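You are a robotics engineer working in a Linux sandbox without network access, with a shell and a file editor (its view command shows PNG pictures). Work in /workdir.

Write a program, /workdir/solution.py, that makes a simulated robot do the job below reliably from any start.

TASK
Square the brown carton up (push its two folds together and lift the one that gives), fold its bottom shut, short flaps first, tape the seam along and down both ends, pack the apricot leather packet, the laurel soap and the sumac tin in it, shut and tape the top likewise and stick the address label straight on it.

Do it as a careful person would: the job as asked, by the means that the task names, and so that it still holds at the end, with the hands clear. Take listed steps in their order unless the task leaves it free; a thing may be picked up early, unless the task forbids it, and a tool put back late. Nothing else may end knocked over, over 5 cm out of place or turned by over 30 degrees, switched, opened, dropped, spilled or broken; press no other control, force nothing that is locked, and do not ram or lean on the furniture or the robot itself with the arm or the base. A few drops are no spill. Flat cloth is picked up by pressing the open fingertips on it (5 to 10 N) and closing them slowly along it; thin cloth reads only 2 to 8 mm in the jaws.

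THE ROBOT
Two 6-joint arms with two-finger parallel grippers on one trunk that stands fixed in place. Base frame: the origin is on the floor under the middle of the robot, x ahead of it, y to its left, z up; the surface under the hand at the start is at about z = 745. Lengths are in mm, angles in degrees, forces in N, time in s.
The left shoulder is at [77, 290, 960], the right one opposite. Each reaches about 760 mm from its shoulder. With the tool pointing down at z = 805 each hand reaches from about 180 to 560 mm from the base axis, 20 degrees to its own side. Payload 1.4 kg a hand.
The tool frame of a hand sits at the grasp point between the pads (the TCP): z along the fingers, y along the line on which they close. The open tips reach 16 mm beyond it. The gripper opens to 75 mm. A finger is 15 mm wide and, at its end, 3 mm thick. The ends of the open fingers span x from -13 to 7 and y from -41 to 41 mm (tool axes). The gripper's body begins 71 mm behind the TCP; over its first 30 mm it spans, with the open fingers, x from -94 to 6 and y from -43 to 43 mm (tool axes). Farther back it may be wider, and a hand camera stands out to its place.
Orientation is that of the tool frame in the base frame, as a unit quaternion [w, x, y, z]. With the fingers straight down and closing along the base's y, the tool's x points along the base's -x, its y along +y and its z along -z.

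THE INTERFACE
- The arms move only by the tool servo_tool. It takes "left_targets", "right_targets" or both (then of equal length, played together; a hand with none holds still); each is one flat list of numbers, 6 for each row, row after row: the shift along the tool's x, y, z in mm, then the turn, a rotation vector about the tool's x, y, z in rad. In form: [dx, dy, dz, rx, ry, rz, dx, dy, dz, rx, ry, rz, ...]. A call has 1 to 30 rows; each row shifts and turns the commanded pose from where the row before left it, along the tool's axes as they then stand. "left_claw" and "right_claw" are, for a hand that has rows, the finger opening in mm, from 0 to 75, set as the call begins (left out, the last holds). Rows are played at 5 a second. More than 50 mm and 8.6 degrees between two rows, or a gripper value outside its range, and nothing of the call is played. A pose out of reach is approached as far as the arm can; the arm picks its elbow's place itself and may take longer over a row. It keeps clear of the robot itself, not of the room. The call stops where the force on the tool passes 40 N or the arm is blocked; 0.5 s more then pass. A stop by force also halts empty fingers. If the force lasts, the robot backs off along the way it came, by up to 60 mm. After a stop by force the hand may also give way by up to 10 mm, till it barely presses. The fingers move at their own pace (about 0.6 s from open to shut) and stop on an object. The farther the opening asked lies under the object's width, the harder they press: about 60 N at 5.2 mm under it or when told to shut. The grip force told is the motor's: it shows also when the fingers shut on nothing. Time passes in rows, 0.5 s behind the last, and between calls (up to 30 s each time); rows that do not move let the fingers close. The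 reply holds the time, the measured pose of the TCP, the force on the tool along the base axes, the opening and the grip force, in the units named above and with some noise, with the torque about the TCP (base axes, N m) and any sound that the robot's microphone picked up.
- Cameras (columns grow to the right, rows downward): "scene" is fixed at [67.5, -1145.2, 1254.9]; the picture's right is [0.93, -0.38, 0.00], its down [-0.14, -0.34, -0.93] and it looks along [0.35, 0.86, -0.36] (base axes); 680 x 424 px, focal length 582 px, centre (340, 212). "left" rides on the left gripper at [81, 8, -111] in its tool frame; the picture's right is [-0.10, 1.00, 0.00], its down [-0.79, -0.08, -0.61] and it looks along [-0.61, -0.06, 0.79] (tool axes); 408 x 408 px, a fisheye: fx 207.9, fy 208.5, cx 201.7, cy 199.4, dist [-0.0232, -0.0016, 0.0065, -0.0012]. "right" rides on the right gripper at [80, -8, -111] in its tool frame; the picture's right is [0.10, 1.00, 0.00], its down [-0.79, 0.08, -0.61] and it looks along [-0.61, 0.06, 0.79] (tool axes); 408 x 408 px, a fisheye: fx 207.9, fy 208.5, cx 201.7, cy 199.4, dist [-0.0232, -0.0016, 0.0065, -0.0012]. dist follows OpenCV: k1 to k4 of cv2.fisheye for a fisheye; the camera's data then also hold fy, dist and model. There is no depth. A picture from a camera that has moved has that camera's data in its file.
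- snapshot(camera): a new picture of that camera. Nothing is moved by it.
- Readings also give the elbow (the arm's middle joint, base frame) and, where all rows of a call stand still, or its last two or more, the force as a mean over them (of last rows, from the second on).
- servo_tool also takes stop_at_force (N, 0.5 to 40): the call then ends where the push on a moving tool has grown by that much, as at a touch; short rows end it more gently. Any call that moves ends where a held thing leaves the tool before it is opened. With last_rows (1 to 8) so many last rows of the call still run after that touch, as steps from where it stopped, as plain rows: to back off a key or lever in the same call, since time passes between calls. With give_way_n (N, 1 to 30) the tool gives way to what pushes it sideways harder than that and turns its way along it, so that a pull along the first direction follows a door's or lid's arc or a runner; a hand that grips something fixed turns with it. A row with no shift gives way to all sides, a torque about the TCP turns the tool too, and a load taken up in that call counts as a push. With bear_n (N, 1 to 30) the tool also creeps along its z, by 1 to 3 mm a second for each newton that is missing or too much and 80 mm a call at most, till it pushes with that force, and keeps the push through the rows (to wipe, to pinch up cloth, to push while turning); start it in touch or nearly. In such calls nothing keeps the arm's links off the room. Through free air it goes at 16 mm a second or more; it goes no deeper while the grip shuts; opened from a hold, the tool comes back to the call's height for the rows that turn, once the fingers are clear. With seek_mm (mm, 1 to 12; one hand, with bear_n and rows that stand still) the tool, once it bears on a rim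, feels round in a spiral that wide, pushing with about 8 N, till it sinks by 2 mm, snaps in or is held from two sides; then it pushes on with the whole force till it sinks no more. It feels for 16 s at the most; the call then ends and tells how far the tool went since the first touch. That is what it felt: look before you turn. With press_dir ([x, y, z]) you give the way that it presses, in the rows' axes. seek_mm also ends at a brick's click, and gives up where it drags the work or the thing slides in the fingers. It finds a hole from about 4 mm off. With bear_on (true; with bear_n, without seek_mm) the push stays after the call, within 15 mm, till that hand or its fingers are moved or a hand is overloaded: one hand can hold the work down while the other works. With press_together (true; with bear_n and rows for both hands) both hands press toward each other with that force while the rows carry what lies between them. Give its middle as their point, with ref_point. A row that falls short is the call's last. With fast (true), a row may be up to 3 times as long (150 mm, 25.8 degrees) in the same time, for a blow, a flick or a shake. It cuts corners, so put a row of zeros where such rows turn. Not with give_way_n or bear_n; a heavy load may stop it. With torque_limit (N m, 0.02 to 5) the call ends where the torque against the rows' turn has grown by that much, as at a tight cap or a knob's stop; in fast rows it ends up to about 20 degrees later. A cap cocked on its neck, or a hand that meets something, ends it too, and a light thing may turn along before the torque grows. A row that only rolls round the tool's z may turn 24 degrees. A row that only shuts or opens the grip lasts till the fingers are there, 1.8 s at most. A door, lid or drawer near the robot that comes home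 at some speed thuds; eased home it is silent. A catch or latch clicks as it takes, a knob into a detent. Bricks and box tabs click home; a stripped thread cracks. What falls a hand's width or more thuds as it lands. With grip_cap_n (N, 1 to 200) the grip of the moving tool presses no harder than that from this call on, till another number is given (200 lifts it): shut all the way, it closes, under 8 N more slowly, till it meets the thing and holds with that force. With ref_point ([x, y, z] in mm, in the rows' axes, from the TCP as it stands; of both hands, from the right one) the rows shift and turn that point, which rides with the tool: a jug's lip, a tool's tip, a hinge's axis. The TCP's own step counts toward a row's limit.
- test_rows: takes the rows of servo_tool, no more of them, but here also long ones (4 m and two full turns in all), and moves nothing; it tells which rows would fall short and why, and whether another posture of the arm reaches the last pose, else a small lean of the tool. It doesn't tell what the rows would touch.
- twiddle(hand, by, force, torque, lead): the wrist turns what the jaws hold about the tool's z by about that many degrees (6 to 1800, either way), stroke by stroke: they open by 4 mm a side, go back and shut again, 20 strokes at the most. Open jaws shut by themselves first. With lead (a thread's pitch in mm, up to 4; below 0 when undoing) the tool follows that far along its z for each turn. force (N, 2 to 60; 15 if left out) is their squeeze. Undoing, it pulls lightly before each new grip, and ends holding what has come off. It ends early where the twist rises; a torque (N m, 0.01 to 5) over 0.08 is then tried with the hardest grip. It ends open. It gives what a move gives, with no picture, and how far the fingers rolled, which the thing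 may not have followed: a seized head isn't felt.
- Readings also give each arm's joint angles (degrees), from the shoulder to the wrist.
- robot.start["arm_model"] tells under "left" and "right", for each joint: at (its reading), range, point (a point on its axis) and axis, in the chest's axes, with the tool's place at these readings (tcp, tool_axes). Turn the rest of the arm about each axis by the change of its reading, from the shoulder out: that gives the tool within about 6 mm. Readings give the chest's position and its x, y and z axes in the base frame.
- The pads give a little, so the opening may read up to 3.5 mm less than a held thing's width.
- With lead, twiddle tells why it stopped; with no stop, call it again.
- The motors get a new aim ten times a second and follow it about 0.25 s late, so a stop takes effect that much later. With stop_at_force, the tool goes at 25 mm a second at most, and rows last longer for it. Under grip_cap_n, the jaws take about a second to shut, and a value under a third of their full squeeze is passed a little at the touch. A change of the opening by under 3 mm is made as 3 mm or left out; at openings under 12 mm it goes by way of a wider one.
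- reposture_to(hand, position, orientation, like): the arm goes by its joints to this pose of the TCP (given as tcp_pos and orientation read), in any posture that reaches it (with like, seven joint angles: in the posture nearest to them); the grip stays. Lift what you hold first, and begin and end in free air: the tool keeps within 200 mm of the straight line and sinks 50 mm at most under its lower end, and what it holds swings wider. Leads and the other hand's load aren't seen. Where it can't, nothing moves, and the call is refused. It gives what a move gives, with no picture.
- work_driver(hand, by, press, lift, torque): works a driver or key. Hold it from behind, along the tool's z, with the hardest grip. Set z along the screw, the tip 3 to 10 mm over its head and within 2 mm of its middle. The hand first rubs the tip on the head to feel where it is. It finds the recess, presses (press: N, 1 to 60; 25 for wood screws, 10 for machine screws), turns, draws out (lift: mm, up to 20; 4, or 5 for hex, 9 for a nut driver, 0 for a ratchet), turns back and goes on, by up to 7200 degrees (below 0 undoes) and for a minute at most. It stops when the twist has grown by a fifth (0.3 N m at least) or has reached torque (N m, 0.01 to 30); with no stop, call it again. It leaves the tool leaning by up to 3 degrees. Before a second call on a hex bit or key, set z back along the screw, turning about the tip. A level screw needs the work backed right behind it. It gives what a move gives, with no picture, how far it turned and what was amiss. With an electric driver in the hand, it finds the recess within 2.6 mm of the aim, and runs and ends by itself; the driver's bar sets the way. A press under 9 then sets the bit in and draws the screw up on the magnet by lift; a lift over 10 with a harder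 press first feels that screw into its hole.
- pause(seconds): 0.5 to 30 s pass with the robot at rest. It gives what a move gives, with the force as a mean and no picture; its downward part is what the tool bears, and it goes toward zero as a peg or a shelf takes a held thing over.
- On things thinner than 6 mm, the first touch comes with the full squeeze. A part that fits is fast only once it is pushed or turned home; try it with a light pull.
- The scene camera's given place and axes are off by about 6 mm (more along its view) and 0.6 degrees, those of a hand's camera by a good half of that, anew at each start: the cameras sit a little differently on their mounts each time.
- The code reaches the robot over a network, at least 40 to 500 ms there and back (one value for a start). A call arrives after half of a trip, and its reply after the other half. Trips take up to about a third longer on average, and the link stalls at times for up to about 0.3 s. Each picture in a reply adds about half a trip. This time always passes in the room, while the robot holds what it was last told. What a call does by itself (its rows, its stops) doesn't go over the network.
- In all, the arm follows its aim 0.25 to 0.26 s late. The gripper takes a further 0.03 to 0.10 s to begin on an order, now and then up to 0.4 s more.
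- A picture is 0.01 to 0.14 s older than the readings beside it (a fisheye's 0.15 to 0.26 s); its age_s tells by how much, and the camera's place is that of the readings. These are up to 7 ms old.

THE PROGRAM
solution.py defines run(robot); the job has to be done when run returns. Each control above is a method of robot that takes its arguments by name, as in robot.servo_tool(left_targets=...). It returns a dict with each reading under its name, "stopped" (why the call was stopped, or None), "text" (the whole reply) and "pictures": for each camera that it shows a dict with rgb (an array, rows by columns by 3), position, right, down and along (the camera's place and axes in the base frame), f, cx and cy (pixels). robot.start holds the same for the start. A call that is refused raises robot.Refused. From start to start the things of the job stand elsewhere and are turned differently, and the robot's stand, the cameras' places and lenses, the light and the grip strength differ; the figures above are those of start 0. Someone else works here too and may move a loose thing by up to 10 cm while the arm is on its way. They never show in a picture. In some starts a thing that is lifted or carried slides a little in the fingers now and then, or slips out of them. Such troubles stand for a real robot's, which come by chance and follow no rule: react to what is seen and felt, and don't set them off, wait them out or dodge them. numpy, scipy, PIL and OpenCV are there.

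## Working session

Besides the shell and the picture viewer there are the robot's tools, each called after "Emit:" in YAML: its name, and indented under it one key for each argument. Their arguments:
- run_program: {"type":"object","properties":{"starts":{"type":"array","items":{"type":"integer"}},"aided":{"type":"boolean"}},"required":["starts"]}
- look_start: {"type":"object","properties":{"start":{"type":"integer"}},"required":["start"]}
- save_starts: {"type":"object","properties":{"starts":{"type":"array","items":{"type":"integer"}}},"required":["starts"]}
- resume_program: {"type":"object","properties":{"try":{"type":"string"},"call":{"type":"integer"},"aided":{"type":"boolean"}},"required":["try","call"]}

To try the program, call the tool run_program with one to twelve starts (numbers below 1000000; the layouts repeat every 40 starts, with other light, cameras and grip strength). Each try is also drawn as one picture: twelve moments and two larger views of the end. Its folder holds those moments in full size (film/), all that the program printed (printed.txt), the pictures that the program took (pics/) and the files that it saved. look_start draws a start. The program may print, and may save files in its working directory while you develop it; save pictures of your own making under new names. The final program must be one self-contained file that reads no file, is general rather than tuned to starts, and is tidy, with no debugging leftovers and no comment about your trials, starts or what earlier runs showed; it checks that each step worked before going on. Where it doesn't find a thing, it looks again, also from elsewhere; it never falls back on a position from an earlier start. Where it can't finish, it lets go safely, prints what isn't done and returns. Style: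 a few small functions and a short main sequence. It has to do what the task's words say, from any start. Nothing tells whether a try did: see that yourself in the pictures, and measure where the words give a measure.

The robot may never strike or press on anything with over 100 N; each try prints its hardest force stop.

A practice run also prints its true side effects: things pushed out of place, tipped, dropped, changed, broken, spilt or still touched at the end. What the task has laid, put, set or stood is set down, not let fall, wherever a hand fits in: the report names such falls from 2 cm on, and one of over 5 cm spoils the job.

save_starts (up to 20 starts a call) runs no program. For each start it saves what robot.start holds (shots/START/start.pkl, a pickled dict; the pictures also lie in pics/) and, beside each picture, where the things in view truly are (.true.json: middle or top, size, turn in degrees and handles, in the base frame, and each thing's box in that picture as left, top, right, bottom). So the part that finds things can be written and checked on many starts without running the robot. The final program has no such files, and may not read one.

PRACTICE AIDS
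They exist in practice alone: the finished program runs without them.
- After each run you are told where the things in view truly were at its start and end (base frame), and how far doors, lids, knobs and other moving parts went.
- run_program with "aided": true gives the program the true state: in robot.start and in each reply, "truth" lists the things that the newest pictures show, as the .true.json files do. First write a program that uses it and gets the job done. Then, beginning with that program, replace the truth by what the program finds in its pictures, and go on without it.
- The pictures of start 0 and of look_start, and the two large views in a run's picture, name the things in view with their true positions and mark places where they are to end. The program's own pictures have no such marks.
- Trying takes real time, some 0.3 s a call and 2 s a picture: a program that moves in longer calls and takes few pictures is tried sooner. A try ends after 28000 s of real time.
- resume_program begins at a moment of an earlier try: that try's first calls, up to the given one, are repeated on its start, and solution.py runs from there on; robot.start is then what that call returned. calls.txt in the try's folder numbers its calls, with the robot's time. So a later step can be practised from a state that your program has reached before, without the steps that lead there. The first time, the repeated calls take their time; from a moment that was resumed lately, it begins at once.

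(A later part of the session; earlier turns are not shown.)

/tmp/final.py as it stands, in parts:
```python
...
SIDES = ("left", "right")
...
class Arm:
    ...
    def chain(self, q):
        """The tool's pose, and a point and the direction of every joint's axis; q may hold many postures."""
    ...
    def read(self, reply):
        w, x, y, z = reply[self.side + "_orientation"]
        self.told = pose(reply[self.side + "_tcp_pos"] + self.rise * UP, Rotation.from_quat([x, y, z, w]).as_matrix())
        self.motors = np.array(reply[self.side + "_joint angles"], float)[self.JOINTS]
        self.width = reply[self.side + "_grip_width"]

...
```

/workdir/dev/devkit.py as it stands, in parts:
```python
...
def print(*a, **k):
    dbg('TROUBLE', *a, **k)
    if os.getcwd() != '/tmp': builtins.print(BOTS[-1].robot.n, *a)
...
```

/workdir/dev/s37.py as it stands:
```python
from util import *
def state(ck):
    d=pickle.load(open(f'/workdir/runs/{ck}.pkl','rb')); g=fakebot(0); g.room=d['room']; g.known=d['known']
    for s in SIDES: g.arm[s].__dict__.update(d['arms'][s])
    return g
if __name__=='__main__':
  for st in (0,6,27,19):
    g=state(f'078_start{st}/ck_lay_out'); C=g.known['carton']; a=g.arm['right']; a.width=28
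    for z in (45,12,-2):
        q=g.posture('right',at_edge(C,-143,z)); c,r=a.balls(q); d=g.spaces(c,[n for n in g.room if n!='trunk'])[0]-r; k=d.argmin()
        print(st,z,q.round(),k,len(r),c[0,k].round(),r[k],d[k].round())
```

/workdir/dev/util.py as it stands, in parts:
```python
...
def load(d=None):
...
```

```bash
cd /workdir/dev; cat devkit.py | head -90; grep -n "def load" -A12 util.py
```

```text
# ---- development only
import pickle, os, time, traceback
np.set_printoptions(precision=1, suppress=True, linewidth=200)
def felt(self):
    """The force that the hand exerts, from how far its motors lag."""
    F, points, dirs = self.chain(self.links() + self.offset)
    torque = self.strain() - np.cross(dirs, at(F, self.centre) - points) @ (self.weight * UP) / 1000
    trust = self.GIVE / self.DRAG
    levers = np.cross(dirs, at(F, self.contact) - points) / 1000
    return np.linalg.lstsq(levers * trust[:, None], torque * trust, rcond=None)[0]

Arm.felt = felt
def on_level(self, uv, z):
    ray = self.bearings(uv) @ self.T[:3, :3].T
    return self.T[:3, 3] + ray * (z - self.T[2, 3]) / np.minimum(ray[..., 2:], -1e-3)

View.on_level = on_level
class Spy:
    """counts calls, logs replies"""
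    def __init__(s, robot): s.r = robot; s.start = robot.start; s.n = 0; s.log = []; s.last = {}; s.Refused = getattr(robot, 'Refused', Exception)
    def __getattr__(s, name):
        def call(**a):
            r = getattr(s.r, name)(**a); s.n += 1; s.last = r
            s.log.append((s.n, name, {k: v for k, v in r.items() if k != 'pictures'}))
            if r.get('stopped') or 'out of reach' in r['text']: dbg('  call', s.n, 'STOP', r['stopped'] or [l for l in r['text'].split('\n') if 'reach' in l])
            for l in r['text'].split('\n'):
                if 'sound' in l or 'heard' in l or 'microphone' in l: dbg('  call', s.n, l)
            return r
        return call
VIEWS = []
_look = Robot.look
def _spy_look(self, name):
    v = _look(self, name); v.n = self.robot.n; v.name = name; v.truth = self.robot.last.get('truth'); v.hands = {s: a.true() for s, a in self.arm.items()}
    if v.arm: v.motors, v.sense, v.aim = v.arm.motors, v.arm.sense, v.arm.aim
    VIEWS.append(v); return v
Robot.look = _spy_look
_send = Robot.send
def _spy_send(self, steps, options):
    ok = _send(self, steps, options); self.robot.log[-1][2]['sent'] = {s: a.sent for s, a in self.arm.items()}
    return ok
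Robot.send = _spy_send
def view_dict(v):
    d = dict(v.__dict__); d['arm'] = v.arm.side if v.arm else None; return d
def dump(g):
    pickle.dump(dict(views=[view_dict(v) for v in VIEWS], log=g.robot.log, arms={s: a.__dict__ for s, a in g.arm.items()}), open('log.pkl', 'wb'))
def checkpoint(g, name, **state):
    pickle.dump(dict(n=g.robot.n, arms={s: dict(a.__dict__) for s, a in g.arm.items()}, state=state, room=g.room, known=g.known), open(f'ck_{name}.pkl', 'wb'))
    dbg('checkpoint', name, 'at call', g.robot.n)
def fix_arm(a):
    a.twist = np.zeros((6, 4, 4)); a.twist[:, :3, :3] = np.cross(np.eye(3), a.axis[:, None]); a.twist[:, :3, 3] = np.cross(a.point, a.axis)
    a.unsure = getattr(a, 'unsure', False); a.thing = getattr(a, 'thing', None); a.load = getattr(a, 'load', []); a.rise = getattr(a, 'rise', 0.); a.tint = getattr(a, 'tint', np.array([.24, .36, 4.58]))
def restore(robot, path):
    d = pickle.load(open(path, 'rb')); g = Robot.__new__(Robot); g.robot = Spy(robot); g.robot.n = d['n']; g.reply = robot.start; g.arm = {}; g.heard = ''; g.tries = 0
    g.room = Robot(robot).room if 'arm_model' in robot.start else Robot(type('S', (), dict(start=pickle.load(open('/workdir/shots/0/start.pkl', 'rb'))))).room
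    g.room.update(d.get('room', {})); g.known = d.get('known', {})
    for s in SIDES:
        g.arm[s] = Arm.__new__(Arm); g.arm[s].push = np.zeros(3); g.arm[s].sense = np.zeros(6); g.arm[s].carry(); g.arm[s].__dict__.update(d['arms'][s])
        fix_arm(g.arm[s])
        if 'aim' not in d['arms'][s]: g.arm[s].aim = g.arm[s].aim_for(g.arm[s].row())
    return g, d['state']
def tell(g, tag=''):
    out = [tag]
    for s, a in g.arm.items():
        out.append(f"{s[0]} {a.true()[:3,3].round()} e{(a.true()[:3,3]-a.goal[:3,3]).round()} a{gap(a.true(),a.goal)[1]:.0f} F{a.force.round()} w{a.width:.0f}")
    dbg(g.robot.n, *out)
SHORT = {'back bottom flap': 'Bb', 'front bottom flap': 'Fb', 'left bottom flap': 'Lb', 'right bottom flap': 'Rb', 'back top flap': 'Bt', 'front top flap': 'Ft', 'left top flap': 'Lt', 'right top flap': 'Rt', 'left wall': 'L', 'right wall': 'R', 'back wall': 'B'}
KNOWN = {}
def carton_truth(g, tag=''):
    out = []
    for t in g.robot.last.get('truth') or []:
        KNOWN[t['name']] = t
        n = t['name'].replace('brown carton', '').strip()
        if n in SHORT: out.append(f"{SHORT[n]}{t['now']:.0f}")
        elif n == '': out.append(f"C{np.array(t['centre']).astype(int)}y{t['yaw']:.0f}t{t.get('tilt')}")
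    dbg('   ', tag, *sorted(out))
def snap(g, tag='', cams=('scene',)):
    for c in cams: v = g.look(c); v.tag = tag
    tell(g, tag); carton_truth(g)
def tip_at(g, s, x=-1.0, y=0.0): return at(g.arm[s].true(), [x, y, 16])

def aim(g, side, eye, target, up=(1, 0, 0), off=22):
    """tool pose whose camera is at eye and has the target 'off' degrees above the picture's centre"""
    z = unit(np.subtract(target, eye)); R = axes(z, -np.asarray(up, float)) @ ry(37.6 - off)
    return pose(np.asarray(eye, float) - R @ [81, 8 if side == 'left' else -8, -111], R)
def tell(g, tag=''):
    out = [tag]
    for s, a in g.arm.items():
        if s in QUIET: continue
        out.append(f"{s[0]} {at(a.true(), a.contact).round()} e{(at(a.true(), a.contact)-at(a.goal, a.contact)).round()} a{gap(a.true(),a.goal)[1]:.0f} P{a.felt()} w{a.width:.0f}")
27:def load(d=None):
28-    d=d or lastrun()
29-    if not d.startswith('/'): d=sorted(glob.glob('/workdir/runs/'+d+'*'))[0]
30-    L=pickle.load(open(d+'/log.pkl','rb'));arms={}
31-    for s in SIDES: arms[s]=Arm.__new__(Arm);arms[s].__dict__.update(L['arms'][s]);fix_arm(arms[s])
32-    V=[]
33-    for x in L['views']:
34-        v=View.__new__(View);v.__dict__.update(x);v.arm=arms.get(x['arm']);v.balls=getattr(v,'balls',[]);v.covered=getattr(v,'covered',[]);V.append(v)
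35-    return V,arms,L['log']
36-def label(im,t):
37-    im=np.ascontiguousarray(im);cv2.putText(im,str(t),(4,16),0,.55,(0,0,0),3);cv2.putText(im,str(t),(4,16),0,.55,(0,255,255),1);return im
38-def ortho(v,B,x0,x1,y0,y1,z,res=.5,step=20):
39-    X,Y=np.meshgrid(np.arange(x0,x1,res),np.arange(y1,y0,-res))
```

View /workdir/v/a.png

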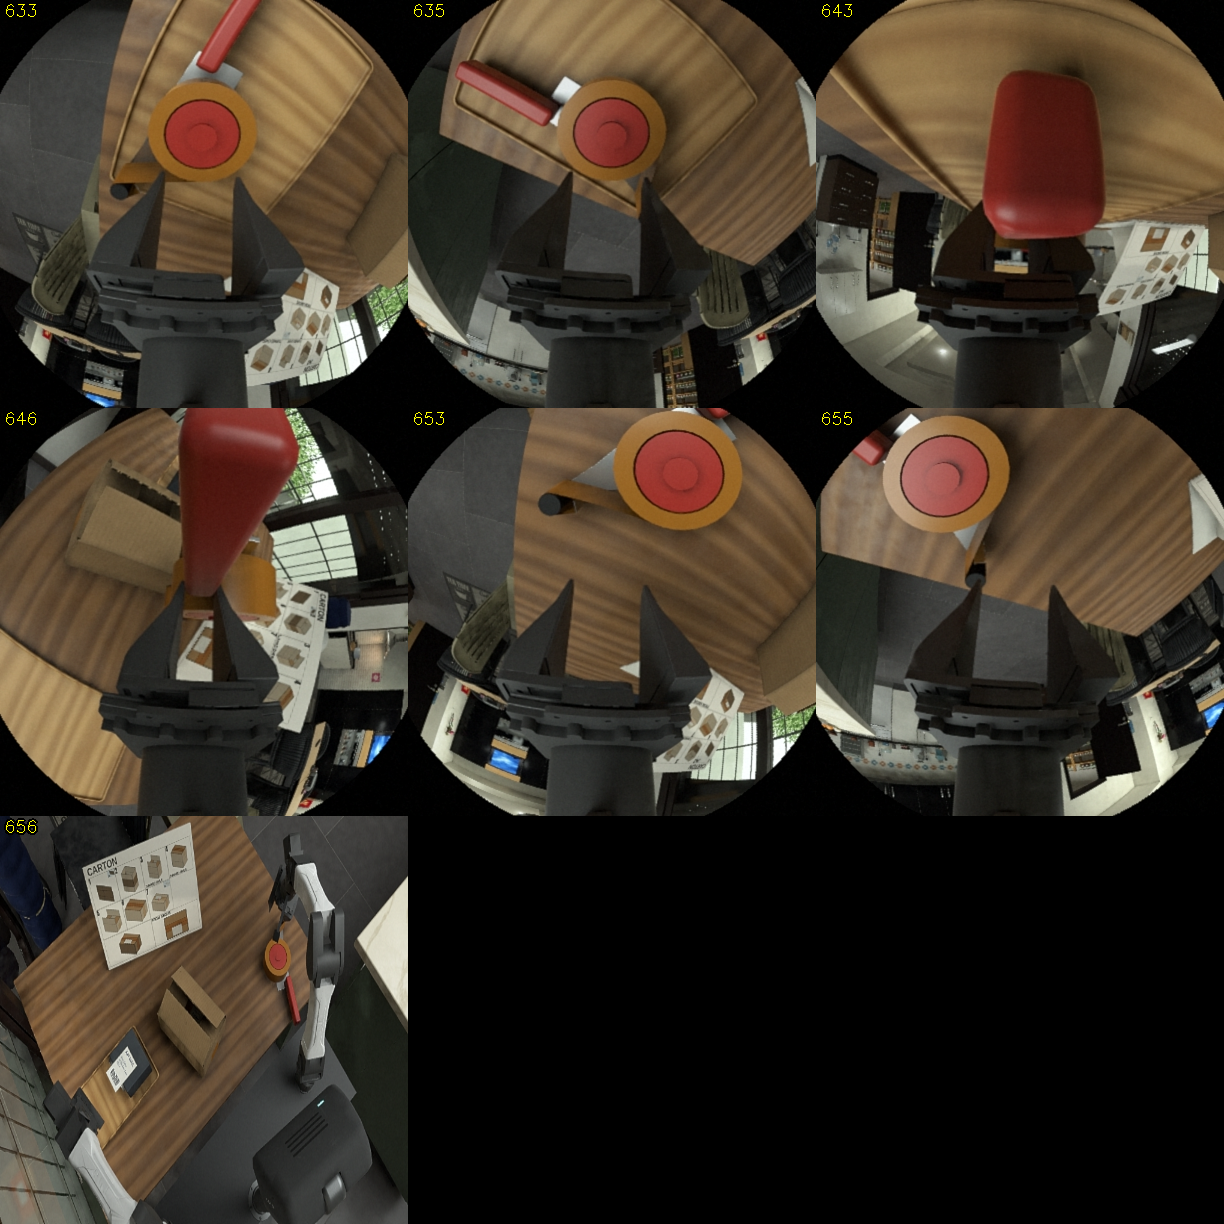

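```bash
cd /workdir/dev; python3 - <<'E'
from util import *
V,_,log=load('089_start83')
for n,name,r in log:
    if 638<=n<=652:
        t=[(x['centre'],x['yaw'],x.get('tilt')) for x in (r.get('truth') or []) if 'gun' in x['name']]
        print(n,name,r.get('time'),r.get('right_tcp_pos'),r.get('right_wrist_force'),r.get('right_grip_width'),r.get('right_grasp_force'),t,[l for l in r['text'].split('\n') if 'heard' in l or 'stopp' in l])
E
cd ../runs; grep -h "^slid" 08[4-9]_*/dev.txt | tr -d '[]' | awk '{a=$2<0?-$2:$2; b=$3<0?-$3:$3; if (a>5||b>6) print}'; grep -h "^slid" 08[4-9]_*/dev.txt | wc -l; grep -H "held thing left" 08[0-9]_*/dev.txt | cut -c1-110
```

```text
638 servo_tool 1455.8 [360.2, -512.6, 803.4] [-2.8, 4.0, 2.5] 50.4 0.0 [([416.0, -498.0, 779.0], -8.0, 0), ([422.0, -453.0, 751.0], -97.0, 0)] []
639 servo_tool 1456.8 [365.0, -514.1, 811.5] [-1.2, 0.4, -1.6] 50.4 0.1 [([416.0, -498.0, 779.0], -8.0, 0), ([422.0, -453.0, 751.0], -97.0, 0)] []
640 servo_tool 1457.7 [364.0, -514.3, 807.1] [-1.2, 0.4, 3.0] 50.4 0.0 [([416.0, -498.0, 779.0], -8.0, 0), ([422.0, -453.0, 751.0], -97.0, 0)] []
641 servo_tool 1459.6 [362.0, -513.7, 770.5] [-0.5, 0.6, 1.3] 50.4 0.1 [([416.0, -498.0, 779.0], -8.0, 0), ([422.0, -453.0, 751.0], -97.0, 0)] []
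642 servo_tool 1461.9 [363.0, -515.0, 771.1] [-0.8, 0.1, 1.0] 21.8 53.4 [([416.0, -497.0, 779.0], -8.0, 0), ([422.0, -453.0, 751.0], -97.0, 0)] []
643 snapshot None None None None None [([416.0, -497.0, 779.0], -8.0, 0), ([422.0, -453.0, 751.0], -97.0, 0)] []
644 servo_tool 1464.8 [365.0, -512.6, 866.1] [4.2, -3.4, -6.0] 21.6 52.9 [([402.0, -494.0, 835.0], -8.0, 4), ([422.0, -453.0, 751.0], -97.0, 0)] []
645 servo_tool 1469.9 [442.1, -219.5, 1014.2] [-1.9, 0.6, -5.1] 21.6 53.0 [([473.0, -189.0, 1002.0], 23.0, 92), ([422.0, -453.0, 751.0], -97.0, 0)] []
646 snapshot None None None None None [([473.0, -189.0, 1002.0], 23.0, 92), ([422.0, -453.0, 751.0], -97.0, 0)] []
647 servo_tool 1474.1 [296.7, -491.0, 843.4] [0.0, -0.4, -0.3] 0.0 40.6 [([331.0, -450.0, 774.0], -23.0, 0)] ['heard: thud, thud, thud', 'stopped in row 13 (right hand): the held thing left the tool; the commanded pose is now the measured one']
648 servo_tool 1475.0 [296.5, -491.1, 843.3] [0.6, 1.1, 0.7] 0.0 40.3 [([331.0, -450.0, 774.0], -23.0, 0)] []
649 reposture_to 1475.9 [296.5, -491.1, 843.3] [0.2, -0.4, -0.1] 0.0 40.2 [([331.0, -450.0, 774.0], -23.0, 0)] []
650 servo_tool 1477.4 [296.3, -491.4, 843.3] [0.8, 0.1, -0.3] 49.6 0.0 [([331.0, -450.0, 774.0], -23.0, 0)] []
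651 servo_tool 1480.6 [449.8, -473.6, 886.8] [2.0, -0.2, 0.0] 49.6 0.0 [([331.0, -450.0, 774.0], -23.0, 0)] []
652 reposture_to 1481.5 [450.0, -472.6, 886.9] [0.4, -0.6, 0.8] 49.6 0.0 [([331.0, -450.0, 774.0], -23.0, 0)] []
slid 7.6 2. 
slid 10.1  6. 
slid 8.9 0. 
slid -1.8  6.9
slid -2.1  8.4
slid 17.1  6.2
slid 16.9  7.7
slid 5.8 1.7
slid 0.6 6.4
slid 0.2 9.4
slid 1.5 8.3
slid 6.6 6.2
slid 5.6 8.8
slid 6.4 3. 
slid 0.6 7.3
slid 0.7 8.4
slid 7.3 6.2
slid 11.8  4.8
slid 12.3  3.5
slid 4.4 6.4
slid  1.2 11.6
slid 1.7 9.1
slid 7.8 1. 
slid 0.1 7.3
slid 11.5  2.6
slid -0.9  6.1
slid -0.   9.5
slid -0.6 12.3
slid 0.8 9.8
slid 8.  4.8
slid 8.4 2.1
slid 8.3 3.7
slid 5.5 1.5
slid -3.3  6.2
slid -2.4  6.8
slid -0.4  6.7
slid 5.2 1.7
slid 7.5 2.1
slid -69.8  82.7
640
082_start14/dev.txt:  call 431 STOP stopped in row 4 (right hand): the held thing left the tool; the commanded
082_start18/dev.txt:  call 252 STOP stopped in row 9 (right hand): the held thing left the tool; the commanded
084_start12/dev.txt:  call 568 STOP stopped in row 5 (right hand): the held thing left the tool; the commanded
084_start39/dev.txt:  call 618 STOP stopped in row 5 (right hand): the held thing left the tool; the commanded
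085_start61/dev.txt:  call 69 STOP stopped in row 26 (left hand): the held thing left the tool; the commanded 
085_start78/dev.txt:  call 414 STOP stopped in row 4 (left hand): the held thing left the tool; the commanded 
086_start90/dev.txt:  call 616 STOP stopped in row 9 (right hand): the held thing left the tool; the commanded
086_start90/dev.txt:  call 698 STOP stopped in row 8 (right hand): the held thing left the tool; the commanded
086_start90/dev.txt:  call 711 STOP stopped in row 6 (right hand): the held thing left the tool; the commanded
087_start141/dev.txt:  call 70 STOP stopped in row 15 (left hand): the held thing left the tool; the commanded
087_start157/dev.txt:  call 841 STOP stopped in row 6 (right hand): the held thing left the tool; the commande
087_start22/dev.txt:  call 467 STOP stopped in row 4 (right hand): the held thing left the tool; the commanded
087_start92/dev.txt:  call 461 STOP stopped in row 6 (right hand): the held thing left the tool; the commanded
088_start34/dev.txt:  call 401 STOP stopped in row 5 (left hand): the held thing left the tool; the commanded 
088_start43/dev.txt:  call 285 STOP stopped in row 8 (right hand): the held thing left the tool; the commanded
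088_start43/dev.txt:  call 480 STOP stopped in row 6 (right hand): the held thing left the tool; the commanded
089_start83/dev.txt:  call 447 STOP stopped in row 12 (right hand): the held thing left the tool; the commande
089_start83/dev.txt:  call 647 STOP stopped in row 13 (right hand): the held thing left the tool; the commande
```

```bash
cd /workdir/runs; awk '/checkpoint 14_/{f=1} f' 089_start72/dev.txt | cut -c1-190 | head -130
```

```text
checkpoint 14_fold_long at call 607
607  l [ 355.   16. 1035.] e[-1.  1.  3.] a1 P[-0.1  0.1  0.2] w50 r [ 337. -116. 1031.] e[ 0. -1. -1.] a0 P[ 0.3  0.4 -0.4] w70
gun [ 472.6 -468.7  744.7] 5.0 1.3 0.6
slid [-1.7  1. ]
slid [-1.9  1.3]
635 [138   4  73] [133.7  -0.5   1.2] [-0.2 -0.3  0.5]
636 [138   4  73] [139.5   0.6   6. ] [-0.3 -0.2  0.2]
steep 78
637 [126   4  78] [172.2   2.3  39.8] [-5.  -0.  -3.2]
638 [126   4  78] [127.5  -1.3 -26.3] [-1.8  0.8 -2.2]
  call 639 STOP stopped in row 7 (right hand): the force on the tool passed its limit at 40 N (the readings are from after the stop); the commanded pose is now the measured one
TROUBLE tape: a hand has met something
['tape', 'tape_far_end', 'lay_tape', 'roll', 'move', 'play', '<genexpr>', '_spy_send', 'send']
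640 trouble l [368. -85. 870.] e[0. 0. 0.] a0 P[0. 0. 0.] w75 r [584. -47. 779.] e[0. 0. 0.] a0 P[-0.2 -0.1 -4.1] w22
     B92 Bt80 C[ 475 -133  802]y-164t90 Ft80 R88 e gun[588 -27 918]y14t90
  call 641 STOP stopped in row 1 (right hand): the force on the tool passed its limit at 40 N (the readings are from after the stop); the commanded pose is now the measured one
  call 642 STOP stopped in row 2 (right hand): the force on the tool passed its limit at 40 N (the readings are from after the stop); the commanded pose is now the measured one
box [0.326, 0.405, 0.326, 0.405]
gun [ 433.  -241.8  743.7] 41.0 0.71 0.57
gun [ 432.  -239.6  743.8] -4.0 1.43 0.6
slid [-0.9  0.3]
slid [-1.2 -0. ]
694 [138   4  73] [134.6   0.4  -1.4] [-0.3 -0.5  1. ]
695 [138   4  73] [137.1  -0.2   3.2] [-0.4 -0.5  0.9]
steep 77
696 [126   4  77] [143.2   0.7   6.4] [-3.9 -0.8  0.3]
697 [126   4  77] [134.9   0.7  -1.4] [-3.1 -0.5  0.3]
  call 698 STOP stopped in row 4 (right hand): the force on the tool passed its limit at 40 N (the readings are from after the stop); the commanded pose is now the measured one
TROUBLE tape: a hand has met something
['tape', 'tape_far_end', 'lay_tape', 'roll', 'move', 'play', '<genexpr>', '_spy_send', 'send']
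699 trouble l [375. -94. 871.] e[0. 0. 0.] a0 P[0. 0. 0.] w75 r [579. -43. 795.] e[0. 0. 0.] a0 P[-0.2 -0.1 -4.1] w22
     Bt81 C[ 476 -132  802]y-164t90 Ft76 Lt97 Rt99 e gun[587 -24 928]y13t90
  call 701 STOP stopped in row 1 (right hand): the force on the tool passed its limit at 40 N (the readings are from after the stop); the commanded pose is now the measured one
TROUBLE tape: row 1 steps farther than a row can; nothing moved
['see_box', 'look_round', 'peek', 'go', 'play', '<genexpr>', '_spy_send', 'send', 'call', 'call', '_answer']
712 trouble l [ 378.  368. 1003.] e[-2. -0.  2.] a0 P[ 0.5  0.1 -1.1] w75 r [567. -48. 767.] e[-8. -3. -9.] a2 P[-0.  -0.  -3.6] w22
     Bt53 C[ 470 -134  802]y-164t90 Ft53 acket[461 -90 762]y17t0 e gun[589 -25 910]y14t90
  call 714 STOP stopped in row 4 (right hand): the force on the tool passed its limit at 40 N (the readings are from after the stop); the commanded pose is now the measured one
slid [-0.4  0.1]
box [0.365, 0.483]
gun [ 474.8 -468.7  744.3] 6.0 1.31 0.59
slid [-1.5  2.4]
slid [-1.4  1.9]
765 [138   4  73] [135.   -0.7   3.1] [ 0.1  0.1 -0.1]
766 [138   4  73] [138.7  -0.5   4.5] [-0.1  0.1 -0. ]
steep 78
767 [126   4  78] [126.7   1.8   2.6] [-2.   0.  -0.1]
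768 [126   4  78] [125.4   0.6   3.5] [-2.  -0.1  0.2]
  call 769 heard: rip
769 [122.4   4.   78. ] [121.2   3.4   0.7] [-5.9 -1.   1.5]
770 [122.4   4.   78. ] [122.    1.    3.3] [-6.1 -1.4  2. ]
  call 771 heard: rip
771 [122.4  26.   74.5] [120.3  -0.6  20.6] [-5.9 -0.9  1.3]
772 [122.4  26.   74.5] [120.1  -0.4  26.2] [-5.9 -0.8  1.1]
  call 773 heard: rip
773 [122.4  46.   68. ] [119.2  -1.   40.8] [-6.  -0.8  1.2]
774 [122.4  46.   68. ] [119.8  -0.9  49.4] [-5.3 -0.1  0.1]
775 far l [358. -84. 857.] e[-4.  2. -5.] a1 P[  2.    0.9 -20.9] w74 r [535. -50. 851.] e[-3.  1. -1.] a1 P[-5.2 -1.2  0.1] w22
     Bt90 C[ 455 -140  802]y-166t90 Ft90 e gun[ 544  -38 1004]y20t92
776 [125.4  52.   65. ] [121.5  -1.4  46.6] [-0.9 -0.2  0.4]
777 [127.4  76.   64. ] [126.9   1.2  75.4] [ 0.  -0.3  0.3]
778 [101.9  80.   65. ] [97.4 -1.1 76.2] [ 0.1 -0.3  0.6]
779 [101.9  80.   65. ] [103.4  -0.4  81.8] [-0.1 -0.3  0.6]
  call 780 heard: rip
780 [101.9  71.   65. ] [101.9  -0.8  67. ] [-0.1 -0.1 -1.6]
781 [101.9  67.   65. ] [100.9   2.3  68.1] [-1.  -0.2 -6.9]
  call 782 heard: rip
782 [73.9 67.  66. ] [72.8  1.1 68.2] [-1.8 -0.7 -8.1]
slid [-1.3  2.8]
  call 786 heard: rip, rip
786 [40. 67. 52.] [40.8  0.6 68.2] [-1.3 -0.9 -6.4]
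  call 787 heard: rip, rip
787 [-30.  67.  48.] [-26.2  -4.3  70.3] [ 0.4  1.  -9.1]
  call 788 heard: rip, rip
788 [-101.   67.   47.] [-95.9  -1.3  72.2] [-1.1 -0.3 -6.8]
793 [-108.    67.5   46. ] [-102.2   -1.    71. ] [-1.  -0.3 -1.5]
794 [-130.    65.5   45. ] [-131.6    0.3   61.3] [-0.9 -0.6  1.4]
795 [-130.    36.5   44. ] [-129.7    0.1   35.1] [-1.  -0.6  1.2]
796 [-127.    36.5   44. ] [-128.3   -0.7   30.7] [-0.  -1.   1.9]
797 [-127.    36.5   44. ] [-128.1    0.6   36.1] [-1.7 -2.4  3.7]
  call 798 heard: rip
798 [-126.1   36.5   44. ] [-127.5    0.3   29.8] [ 1.5 -3.1  4.4]
799 [-126.1   36.5   44. ] [-127.1   -0.3   36.3] [ 2.9 -1.9  2.9]
800 [-126.1   25.5   43. ] [-127.6    3.    26. ] [ 5.9  0.1 -0.3]
801 [-126.1   25.5   43. ] [-127.5    2.6   25.4] [ 4.4 -1.3  1.3]
802 [-126.1    9.5   43. ] [-128.3    1.9    7.1] [ 1.9 -3.4  3.6]
  call 803 heard: rip
803 [-126.1    9.5   43. ] [-127.4    0.8    7.6] [-1.3 -5.9  6.8]
804 [-126.1   11.5   49. ] [-127.9   -1.1    9.3] [ 0.4 -3.6  4.8]
  call 805 heard: snap
805 [-128.1   11.5   55. ] [-130.6    0.1    9.4] [ 1.9 -2.6  3.6]
806 cut l [444. -67. 856.] e[-8.  0. -6.] a2 P[ -1.3   0.4 -21.3] w74 r [ 290. -101.  811.] e[-3.  3. -2.] a1 P[ 2.4 -2.2  3.6] w22
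     Bt91 Lt98 e gun[ 267 -100  954]y19t92
807 [-146.1   15.5   55. ] [-143.6   -3.7   15.8] [-1.1 -0.9  1.5]
808 [-146.1  105.5   50. ] [-144.8   -2.2  103.7] [-0.3 -0.1  0.3]
809 [-136.1  150.5   44. ] [-134.3    0.7  149.8] [-1.8 -1.2  1.9]
slid [0.1 0.4]
box [0.5, 0.412, 0.499, 0.41]
seam [1. 1. 1. 1. 1. 1. 1. 1. 1. 1. 1. 1. 1. 1. 1. 1. 1. 1. 1. 1. 1. 1. 1. 1. 1. 1. 1. 1. 1. 1. 1. 1. 1. 1. 1. 1. 1. 1. 1. 1. 1.] [90. 90. 90. 90.]
checkpoint 15_tape at call 826
826  l [ 349.    5. 1030.] e[-0.  0. -1.] a0 P[ 0.2 -0.2 -0.2] w75 r [ 328. -125. 1030.] e[ 2.  2. -1.] a0 P[-0.  -0.3  0.1] w50
     L88
label [436.4 316.9 747. ] -0.0 1.11 0.59
grip [ 0.9  0.4 -0.3]
840 in l [406. 276. 827.] e[-2.  3. -0.] a0 P[-1.6 -0.7 -0.4] w48 r [ 380. -369. 1000.] e[ 1. -1. -1.] a0 P[ 0.3  0.1 -1. ] w50
     e gun[ 469 -476  779]y7t0
843 peeled l [409. 251. 893.] e[1. 2. 1.] a0 P[-2.9 -1.8  0.9] w0 r [ 381. -369. 1000.] e[ 1. -1. -1.] a0 P[ 0.3  0.1 -0.8] w50
     eeder[443 362 787]y1t0 label[443 300 873]y-2t25
dip 16.0 white 0.8771513
857 down l [355. -18. 868.] e[-1. -0.  0.] a0 P[ 0.5 -0.4 -0.4] w0 r [405. -77. 972.] e[-0.  1. -2.] a0 P[-0.  -0.3  0.7] w50
     Bt90 label[416 -29 864]y-75t1
865 out l [334.   9. 870.] e[-0.  0.  2.] a0 P[ 0.3 -0.  -0.4] w10 r [433. -29. 859.] e[-2.  0. -4.] a1 P[-0.2 -0.2 -5. ] w0
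     label[416 -29 861]y-75t1
box [0.33, 0.428]
label [-6.2 39.3 59.7] 90.80454300944767 0.93833447
checkpoint 16_stick_label at call 888
888  l [378. 368. 999.] e[-2. -0. -2.] a0 P[-0.5 -0.1  2.1] w10 r [ 361. -100. 1054.] e[-4. -0.  0.] a0 P[ 0.3 -0.4  0.7] w14
     Lt97 label[449 -10 860]y-77t1
checkpoint 17_put_gun at call 888
888  l [378. 368. 999.] e[-2. -0. -2.] a0 P[-0.5 -0.1  2.1] w10 r [ 361. -100. 1054.] e[-4. -0.  0.] a0 P[ 0.3 -0.4  0.7] w14
checkpoint 18_push_carton_aside at call 888
888  l [378. 368. 999.] e[-2. -0. -2.] a0 P[-0.5 -0.1  2.1] w10 r [ 361. -100. 1054.] e[-4. -0.  0.] a0 P[ 0.3 -0.4  0.7] w14
gun [ 471.9 -469.9  745.2] 5.0 1.31 0.6
checkpoint 19_return_gun at call 895
895  l [379. 368. 999.] e[-1. -0. -2.] a0 P[-0.5 -0.   1.8] w10 r [ 453. -469.  878.] e[-2.  0. -5.] a0 P[-0.5  0.2  2.1] w50
checkpoint 20_return_trays at call 895
895  l [379. 368. 999.] e[-1. -0. -2.] a0 P[-0.5 -0.   1.8] w10 r [ 453. -469.  878.] e[-2.  0. -5.] a0 P[-0.5  0.2  2.1] w50
TROUBLE Done.
view score 1.07 [ 57.   7. 157. -55. 130.   8.]
view score 0.18 [ 13.  60.  53.  41.  15. -78.]
```

```bash
cd /workdir/runs; for s in 65 68 69 70 72 74 76 235 159 83 87 181; do echo "== $s"; grep -A14 "^steep" 089_start$s/dev.txt | awk '/^steep/{printf "\n  %s:",$2; f=1; next} f&&/heard: rip/{r=1; next} f&&/^[0-9]+ \[/{gsub(/[\[\]]/," "); printf " %s(%.1f,%.0f)", r?"RIP":"", $5,$7; r=0; if ($3>40) f=0}'; echo; done; cd ../dev; python3 - <<'E'
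from util import *
V,_,log=load('089_start72')
for n,name,r in log:
    if 635<=n<=642 or 695<=n<=701 or 766<=n<=770:
        print(n,name,r.get('right_tcp_pos'),r.get('right_joint angles'),r.get('sent',{}).get('right',np.eye(4))[:3,3].round(),[l[:150] for l in r['text'].split('\n') if 'reach' in l or 'slow' in l or 'longer' in l])
E
```

```text
== 65

  77: (126.1,4) (126.1,3) RIP(122.6,3) (122.4,6) RIP(122.1,23) (122.5,28) RIP(122.3,41)
  77: (125.1,2) (126.5,4) RIP(122.2,3) (121.9,5) (121.5,21) RIP(121.6,29) (121.4,42)
== 68

  76: (121.6,2) (121.6,4) (118.4,4) (118.6,4) (117.4,21) RIP(116.8,27) RIP(116.6,42)
  76: (125.8,2) (125.8,3) (121.5,3) (122.0,4) RIP(120.9,22) (120.9,21) RIP(120.6,42)
== 69

  77: (126.4,2) (126.9,4) (123.7,4) (124.0,4) RIP(122.8,20) (123.4,25) RIP(123.2,41)
  76: (127.1,1) (128.0,6) RIP(122.9,3) (123.1,4) RIP(123.1,22) (123.3,27) RIP(123.1,41)
== 70

  77: (134.4,2) (133.8,2) (129.8,2) (129.6,3) (129.4,23) (130.4,26) (127.3,51)
  78: (128.9,4) (128.5,1) RIP(125.7,3) (125.7,4) RIP(124.7,21) (125.3,27) RIP(125.2,38)
  77: RIP(128.7,-2) (128.6,8) (125.4,8) (125.1,1) (123.7,23) (123.7,29) RIP(123.4,40)
== 72

  78: (129.9,0) (132.3,8) RIP(130.3,1) (136.4,1) RIP(126.4,23) (127.8,29) RIP(125.1,39)
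  78: (172.2,40) (127.5,-26)
  77: (143.2,6) (134.9,-1)
  78: (126.7,3) (125.4,4) RIP(121.2,1) (122.0,3) RIP(120.3,21) (120.1,26) RIP(119.2,41)
== 74

  76: (127.8,3) (127.9,3) (124.2,4) RIP(124.1,4) RIP(123.3,21) (124.0,22) RIP(124.0,39)
  76: (124.8,-0) (124.2,-1) RIP(121.5,4) (121.2,3) RIP(121.2,23) (120.6,26) RIP(121.0,44)
== 76

  76: (124.3,3) (124.2,3) (121.9,3) (121.6,3) (120.4,20) RIP(120.2,26) RIP(119.9,39)
  76: (126.0,2) (126.2,4) RIP(122.7,4) (122.7,4) (122.0,22) (122.4,26) RIP(122.3,42)
== 235

  78: (129.8,3) (128.8,3) RIP(125.8,3) (125.7,3) RIP(125.7,19) (126.2,25) RIP(126.3,40)
  78: (127.9,-4) (128.6,11) RIP(125.3,7) (125.5,4) RIP(123.1,20) (122.9,21) RIP(122.5,41)
== 159

  77: (130.0,4) (128.9,3) (127.3,3) (126.2,2) RIP(125.9,23) (125.6,24) RIP(126.1,40)
  76: (125.6,4) (126.3,4) (124.0,4) (123.5,3) RIP(123.6,23) (123.9,25) RIP(123.8,44)
== 83

  77: (128.7,0) (127.8,5) RIP(125.2,5) (124.5,3) RIP(123.9,22) (124.3,24) RIP(124.3,40)
== 87

  77: (127.0,4) (127.3,4) RIP(123.3,5) (123.6,2) RIP(123.4,19) (124.0,28) RIP(123.1,40)
  78: RIP(126.7,-6) (131.2,13) (130.1,1) (132.5,7) RIP(111.1,22) (125.0,28) RIP(123.4,40)
== 181

  78: RIP(125.6,5) (125.7,-0) (124.3,6) (123.4,3) RIP(122.5,22) (123.1,27) RIP(122.2,44)
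635 servo_tool [541.2, -17.2, 1012.0] [13.8, 53.7, 0.0, 45.1, 58.8, 36.0, 88.1] [ 542.  -14. 1045.] []
636 servo_tool [544.8, -15.4, 1016.8] [13.8, 54.9, 0.0, 41.9, 60.1, 36.0, 88.4] [ 544.  -12. 1048.] []
637 servo_tool [558.2, -14.9, 1046.1] [13.4, 61.9, 0.0, 23.3, 67.8, 34.7, 87.9] [ 537.  -13. 1039.] []
638 servo_tool [550.9, -19.1, 985.2] [13.2, 62.1, 0.0, 34.9, 65.7, 35.2, 87.6] [ 539.  -14. 1016.] []
639 servo_tool [566.6, -21.6, 986.2] [13.0, 63.9, 0.0, 29.6, 65.2, 38.9, 88.0] [0. 0. 0.] []
640 snapshot None None [0. 0. 0.] []
641 servo_tool [568.1, -24.8, 961.1] [12.9, 65.4, 0.0, 31.1, 64.8, 40.3, 88.2] [568. -25. 965.] []
642 servo_tool [572.0, -26.1, 975.3] [12.2, 65.8, 0.0, 29.4, 63.7, 37.1, 87.2] [572. -26. 979.] []
695 servo_tool [557.5, -25.8, 1001.3] [13.1, 57.0, 0.0, 38.4, 62.2, 41.0, 88.5] [ 557.  -21. 1036.] []
696 servo_tool [562.7, -24.6, 1003.7] [13.1, 61.6, 0.0, 29.0, 67.8, 40.6, 88.6] [ 544.  -21. 1024.] []
697 servo_tool [560.5, -25.4, 996.6] [13.0, 62.2, 0.0, 29.1, 68.8, 40.8, 88.4] [ 545.  -22. 1026.] []
698 servo_tool [573.1, -31.3, 986.4] [12.5, 63.0, 0.0, 29.0, 66.2, 42.9, 88.9] [0. 0. 0.] []
699 snapshot None None [0. 0. 0.] []
700 servo_tool [566.3, -30.7, 1008.3] [12.3, 61.2, 0.0, 29.3, 67.2, 40.1, 89.1] [ 572.  -27. 1025.] []
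701 servo_tool [574.2, -33.2, 968.3] [12.2, 64.2, 0.0, 30.9, 64.9, 42.5, 88.8] [574. -33. 972.] []
766 servo_tool [533.7, -29.1, 1016.8] [12.8, 46.9, 0.0, 56.0, 52.9, 37.1, 89.6] [ 534.  -25. 1046.] []
767 servo_tool [537.2, -25.9, 1015.3] [13.0, 52.9, 0.0, 44.7, 63.3, 37.0, 89.9] [ 527.  -23. 1039.] []
768 servo_tool [536.7, -27.9, 1016.0] [12.8, 53.0, 0.0, 44.1, 64.2, 37.0, 89.1] [ 528.  -27. 1040.] []
769 servo_tool [531.6, -27.2, 1013.1] [13.0, 51.3, 0.0, 48.0, 62.2, 36.8, 89.4] [ 507.  -28. 1034.] []
770 servo_tool [532.1, -29.0, 1015.3] [12.8, 51.4, 0.0, 47.4, 62.9, 36.7, 89.0] [ 508.  -30. 1034.] []
```

```bash
cd /workdir/dev; cat > s42.py <<'E'
from s37 import *
import glob,re
g=state('089_start72/ck_9_tape'); r=g.arm['right']; print(r.range)
for q3 in range(0,60,5):
    q=np.array([13,55,q3,62,37,88.]); F,p,d=r.chain(q); J=np.vstack([np.cross(d,F[:3,3]-p).T/1000,d.T])
    print(q3,round(np.linalg.norm(p[3]-p[1]),1),round(np.linalg.det(J),4))
for d in sorted(glob.glob('/workdir/runs/08[679]_*')):
    L=pickle.load(open(d+'/log.pkl','rb'))['log']
    ck=sorted((int(m[2]),m[1]) for m in re.finditer(r'checkpoint \d+_(\w+) at call (\d+)',open(d+'/dev.txt').read()))
    out={}
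    for n,name,rep in L:
        for s in SIDES:
            j=rep.get(s+'_joint angles')
            if j and j[3]<46:
                k=next((f'{i}{nm}' for i,(c,nm) in enumerate(ck) if c>=n),'end')+':'+s[0]
                out[k]=min(out.get(k,99),j[3])
    print(d[-12:],out)
E
python3 s42.py
```

```text
[[-148.  173.]
 [ -88.  118.]
 [   2.  175.]
 [ -88.   88.]
 [   2.  178.]
 [-118.  118.]]
0 512.5 0.0045
5 514.7 0.0029
10 516.0 0.0013
15 516.2 -0.0004
20 515.5 -0.0022
25 513.8 -0.004
30 511.1 -0.0058
35 507.4 -0.0075
40 502.8 -0.0091
45 497.2 -0.0106
50 490.7 -0.012
55 483.2 -0.0131
086_start101 {'4return_trays:r': 42.4}
086_start106 {'9tape:r': 32.4, '10lay_on_end:l': 32.2, '10lay_on_end:r': 44.9, '14fold_long:l': 43.4, '15push_carton_aside:r': 24.6, 'end:r': 26.1}
086_start115 {'5push_folds:r': 22.8, '9tape:r': 32.5, '10lay_on_end:l': 34.8, '10lay_on_end:r': 42.8, '12pack:l': 23.9, '12pack:r': 36.8, '15tape:r': 26.0, 'end:r': 31.5}
086_start117 {'5push_folds:r': 31.1, '9tape:r': 34.6, '10lay_on_end:l': 32.2, '10lay_on_end:r': 44.6, '12pack:l': 45.4, '14fold_long:l': 45.9, '15tape:r': 25.1, 'end:r': 27.4}
/086_start15 {'9tape:r': 32.4, '10lay_on_end:l': 33.3, '10lay_on_end:r': 45.1, '12pack:l': 31.9, '14fold_long:l': 42.2, '15push_carton_aside:r': 26.5, 'end:r': 29.0}
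/086_start20 {'9tape:r': 31.0, '10lay_on_end:l': 32.1, '10lay_on_end:r': 45.4, '12pack:l': 42.7, '14fold_long:l': 28.8, '15push_carton_aside:r': 14.6, 'end:r': 32.7}
/086_start40 {'1make_room:r': 44.5, '9tape:r': 22.2, '10lay_on_end:l': 31.9, '10lay_on_end:r': 45.7, '12pack:l': 22.7, '14fold_long:l': 36.0, '15push_carton_aside:r': 13.6, 'end:r': 25.4}
/086_start48 {'9tape:r': 43.7, '10lay_on_end:l': 31.3, '12pack:l': 43.7, '14fold_long:l': 44.0, '15tape:r': 27.6}
/086_start52 {'9tape:r': 44.3, '10lay_on_end:l': 31.5, '10lay_on_end:r': 44.0, '12pack:l': 45.0, '14fold_long:l': 42.2, '15push_carton_aside:r': 12.5, 'end:r': 28.0}
/086_start89 {'5push_folds:r': 34.2, '9tape:r': 28.9, '10lay_on_end:l': 32.7, '12pack:l': 26.5, '14fold_long:l': 45.2, '15tape:r': 39.0, 'end:r': 40.4}
/086_start90 {'10lay_on_end:l': 31.8, '10lay_on_end:r': 43.5, '12pack:l': 45.1, '12pack:r': 45.9, '14fold_long:l': 42.9, '15push_carton_aside:r': 26.0}
/086_start91 {'1make_room:r': 26.7, '9tape:r': 34.7, '10lay_on_end:l': 33.8, '10lay_on_end:r': 45.8, '11set_upright:l': 45.9, '12pack:l': 28.3, '12pack:r': 37.6, '15put_gun:r': 29.3, 'end:r': 34.7}
087_start129 {'5push_folds:r': 31.4, '9tape:r': 34.4, '10lay_on_end:l': 35.5, '12pack:l': 28.9, '15tape:r': 31.0, 'end:r': 33.5}
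087_start131 {'1make_room:r': 29.7, '9tape:r': 34.1, '10lay_on_end:l': 33.4, '10lay_on_end:r': 44.1, '12pack:l': 25.7, '12pack:r': 39.8, '14fold_long:l': 42.9, '15tape:r': 21.2, 'end:r': 33.6}
087_start141 {'1make_room:l': 40.2, '5push_folds:r': 14.8, '9tape:r': 31.3, '10lay_on_end:l': 33.0, '10lay_on_end:r': 45.8, '12pack:l': 34.8, '15tape:r': 33.8, '20return_trays:r': 42.3, '20return_trays:l': 42.6, 'end:r': 23.4}
087_start146 {'9tape:r': 29.4, '10lay_on_end:l': 28.2, '10lay_on_end:r': 43.9, '14fold_long:l': 37.6, '15tape:r': 39.7, '16push_carton_aside:l': 42.2, 'end:r': 22.8}
087_start155 {'5push_folds:r': 31.7, '9tape:r': 33.6, '10lay_on_end:l': 29.1, '10lay_on_end:r': 45.3, '11set_upright:l': 44.4, 'end:r': 33.8}
087_start157 {'5push_folds:r': 35.0, '9tape:r': 33.1, '10lay_on_end:l': 33.8, '12pack:l': 19.1, '12pack:r': 44.9, '14fold_long:l': 42.3, '15tape:r': 33.6, 'end:r': 32.5}
/087_start17 {'9tape:r': 33.6, '10lay_on_end:l': 33.8, '10lay_on_end:r': 44.4, '12pack:l': 18.1, '14fold_long:l': 44.6, '15tape:r': 29.4, '16push_carton_aside:l': 44.8, 'end:r': 25.0}
/087_start22 {'9tape:r': 31.7, '10lay_on_end:l': 32.1, '10lay_on_end:r': 45.7, '12pack:l': 20.0, '15push_carton_aside:r': 29.6}
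/087_start24 {'9tape:r': 29.8, '10lay_on_end:l': 34.2, '10lay_on_end:r': 43.9, '12pack:l': 44.4, '14fold_long:l': 42.0, '15tape:r': 33.9, 'end:r': 27.0}Traceback (most recent call last):
  File "/workdir/dev/s42.py", line 8, in <module>
    L=pickle.load(open(d+'/log.pkl','rb'))['log']
                  ~~~~^^^^^^^^^^^^^^^^^^^
FileNotFoundError: [Errno 2] No such file or directory: '/workdir/runs/087_start80/log.pkl'
```

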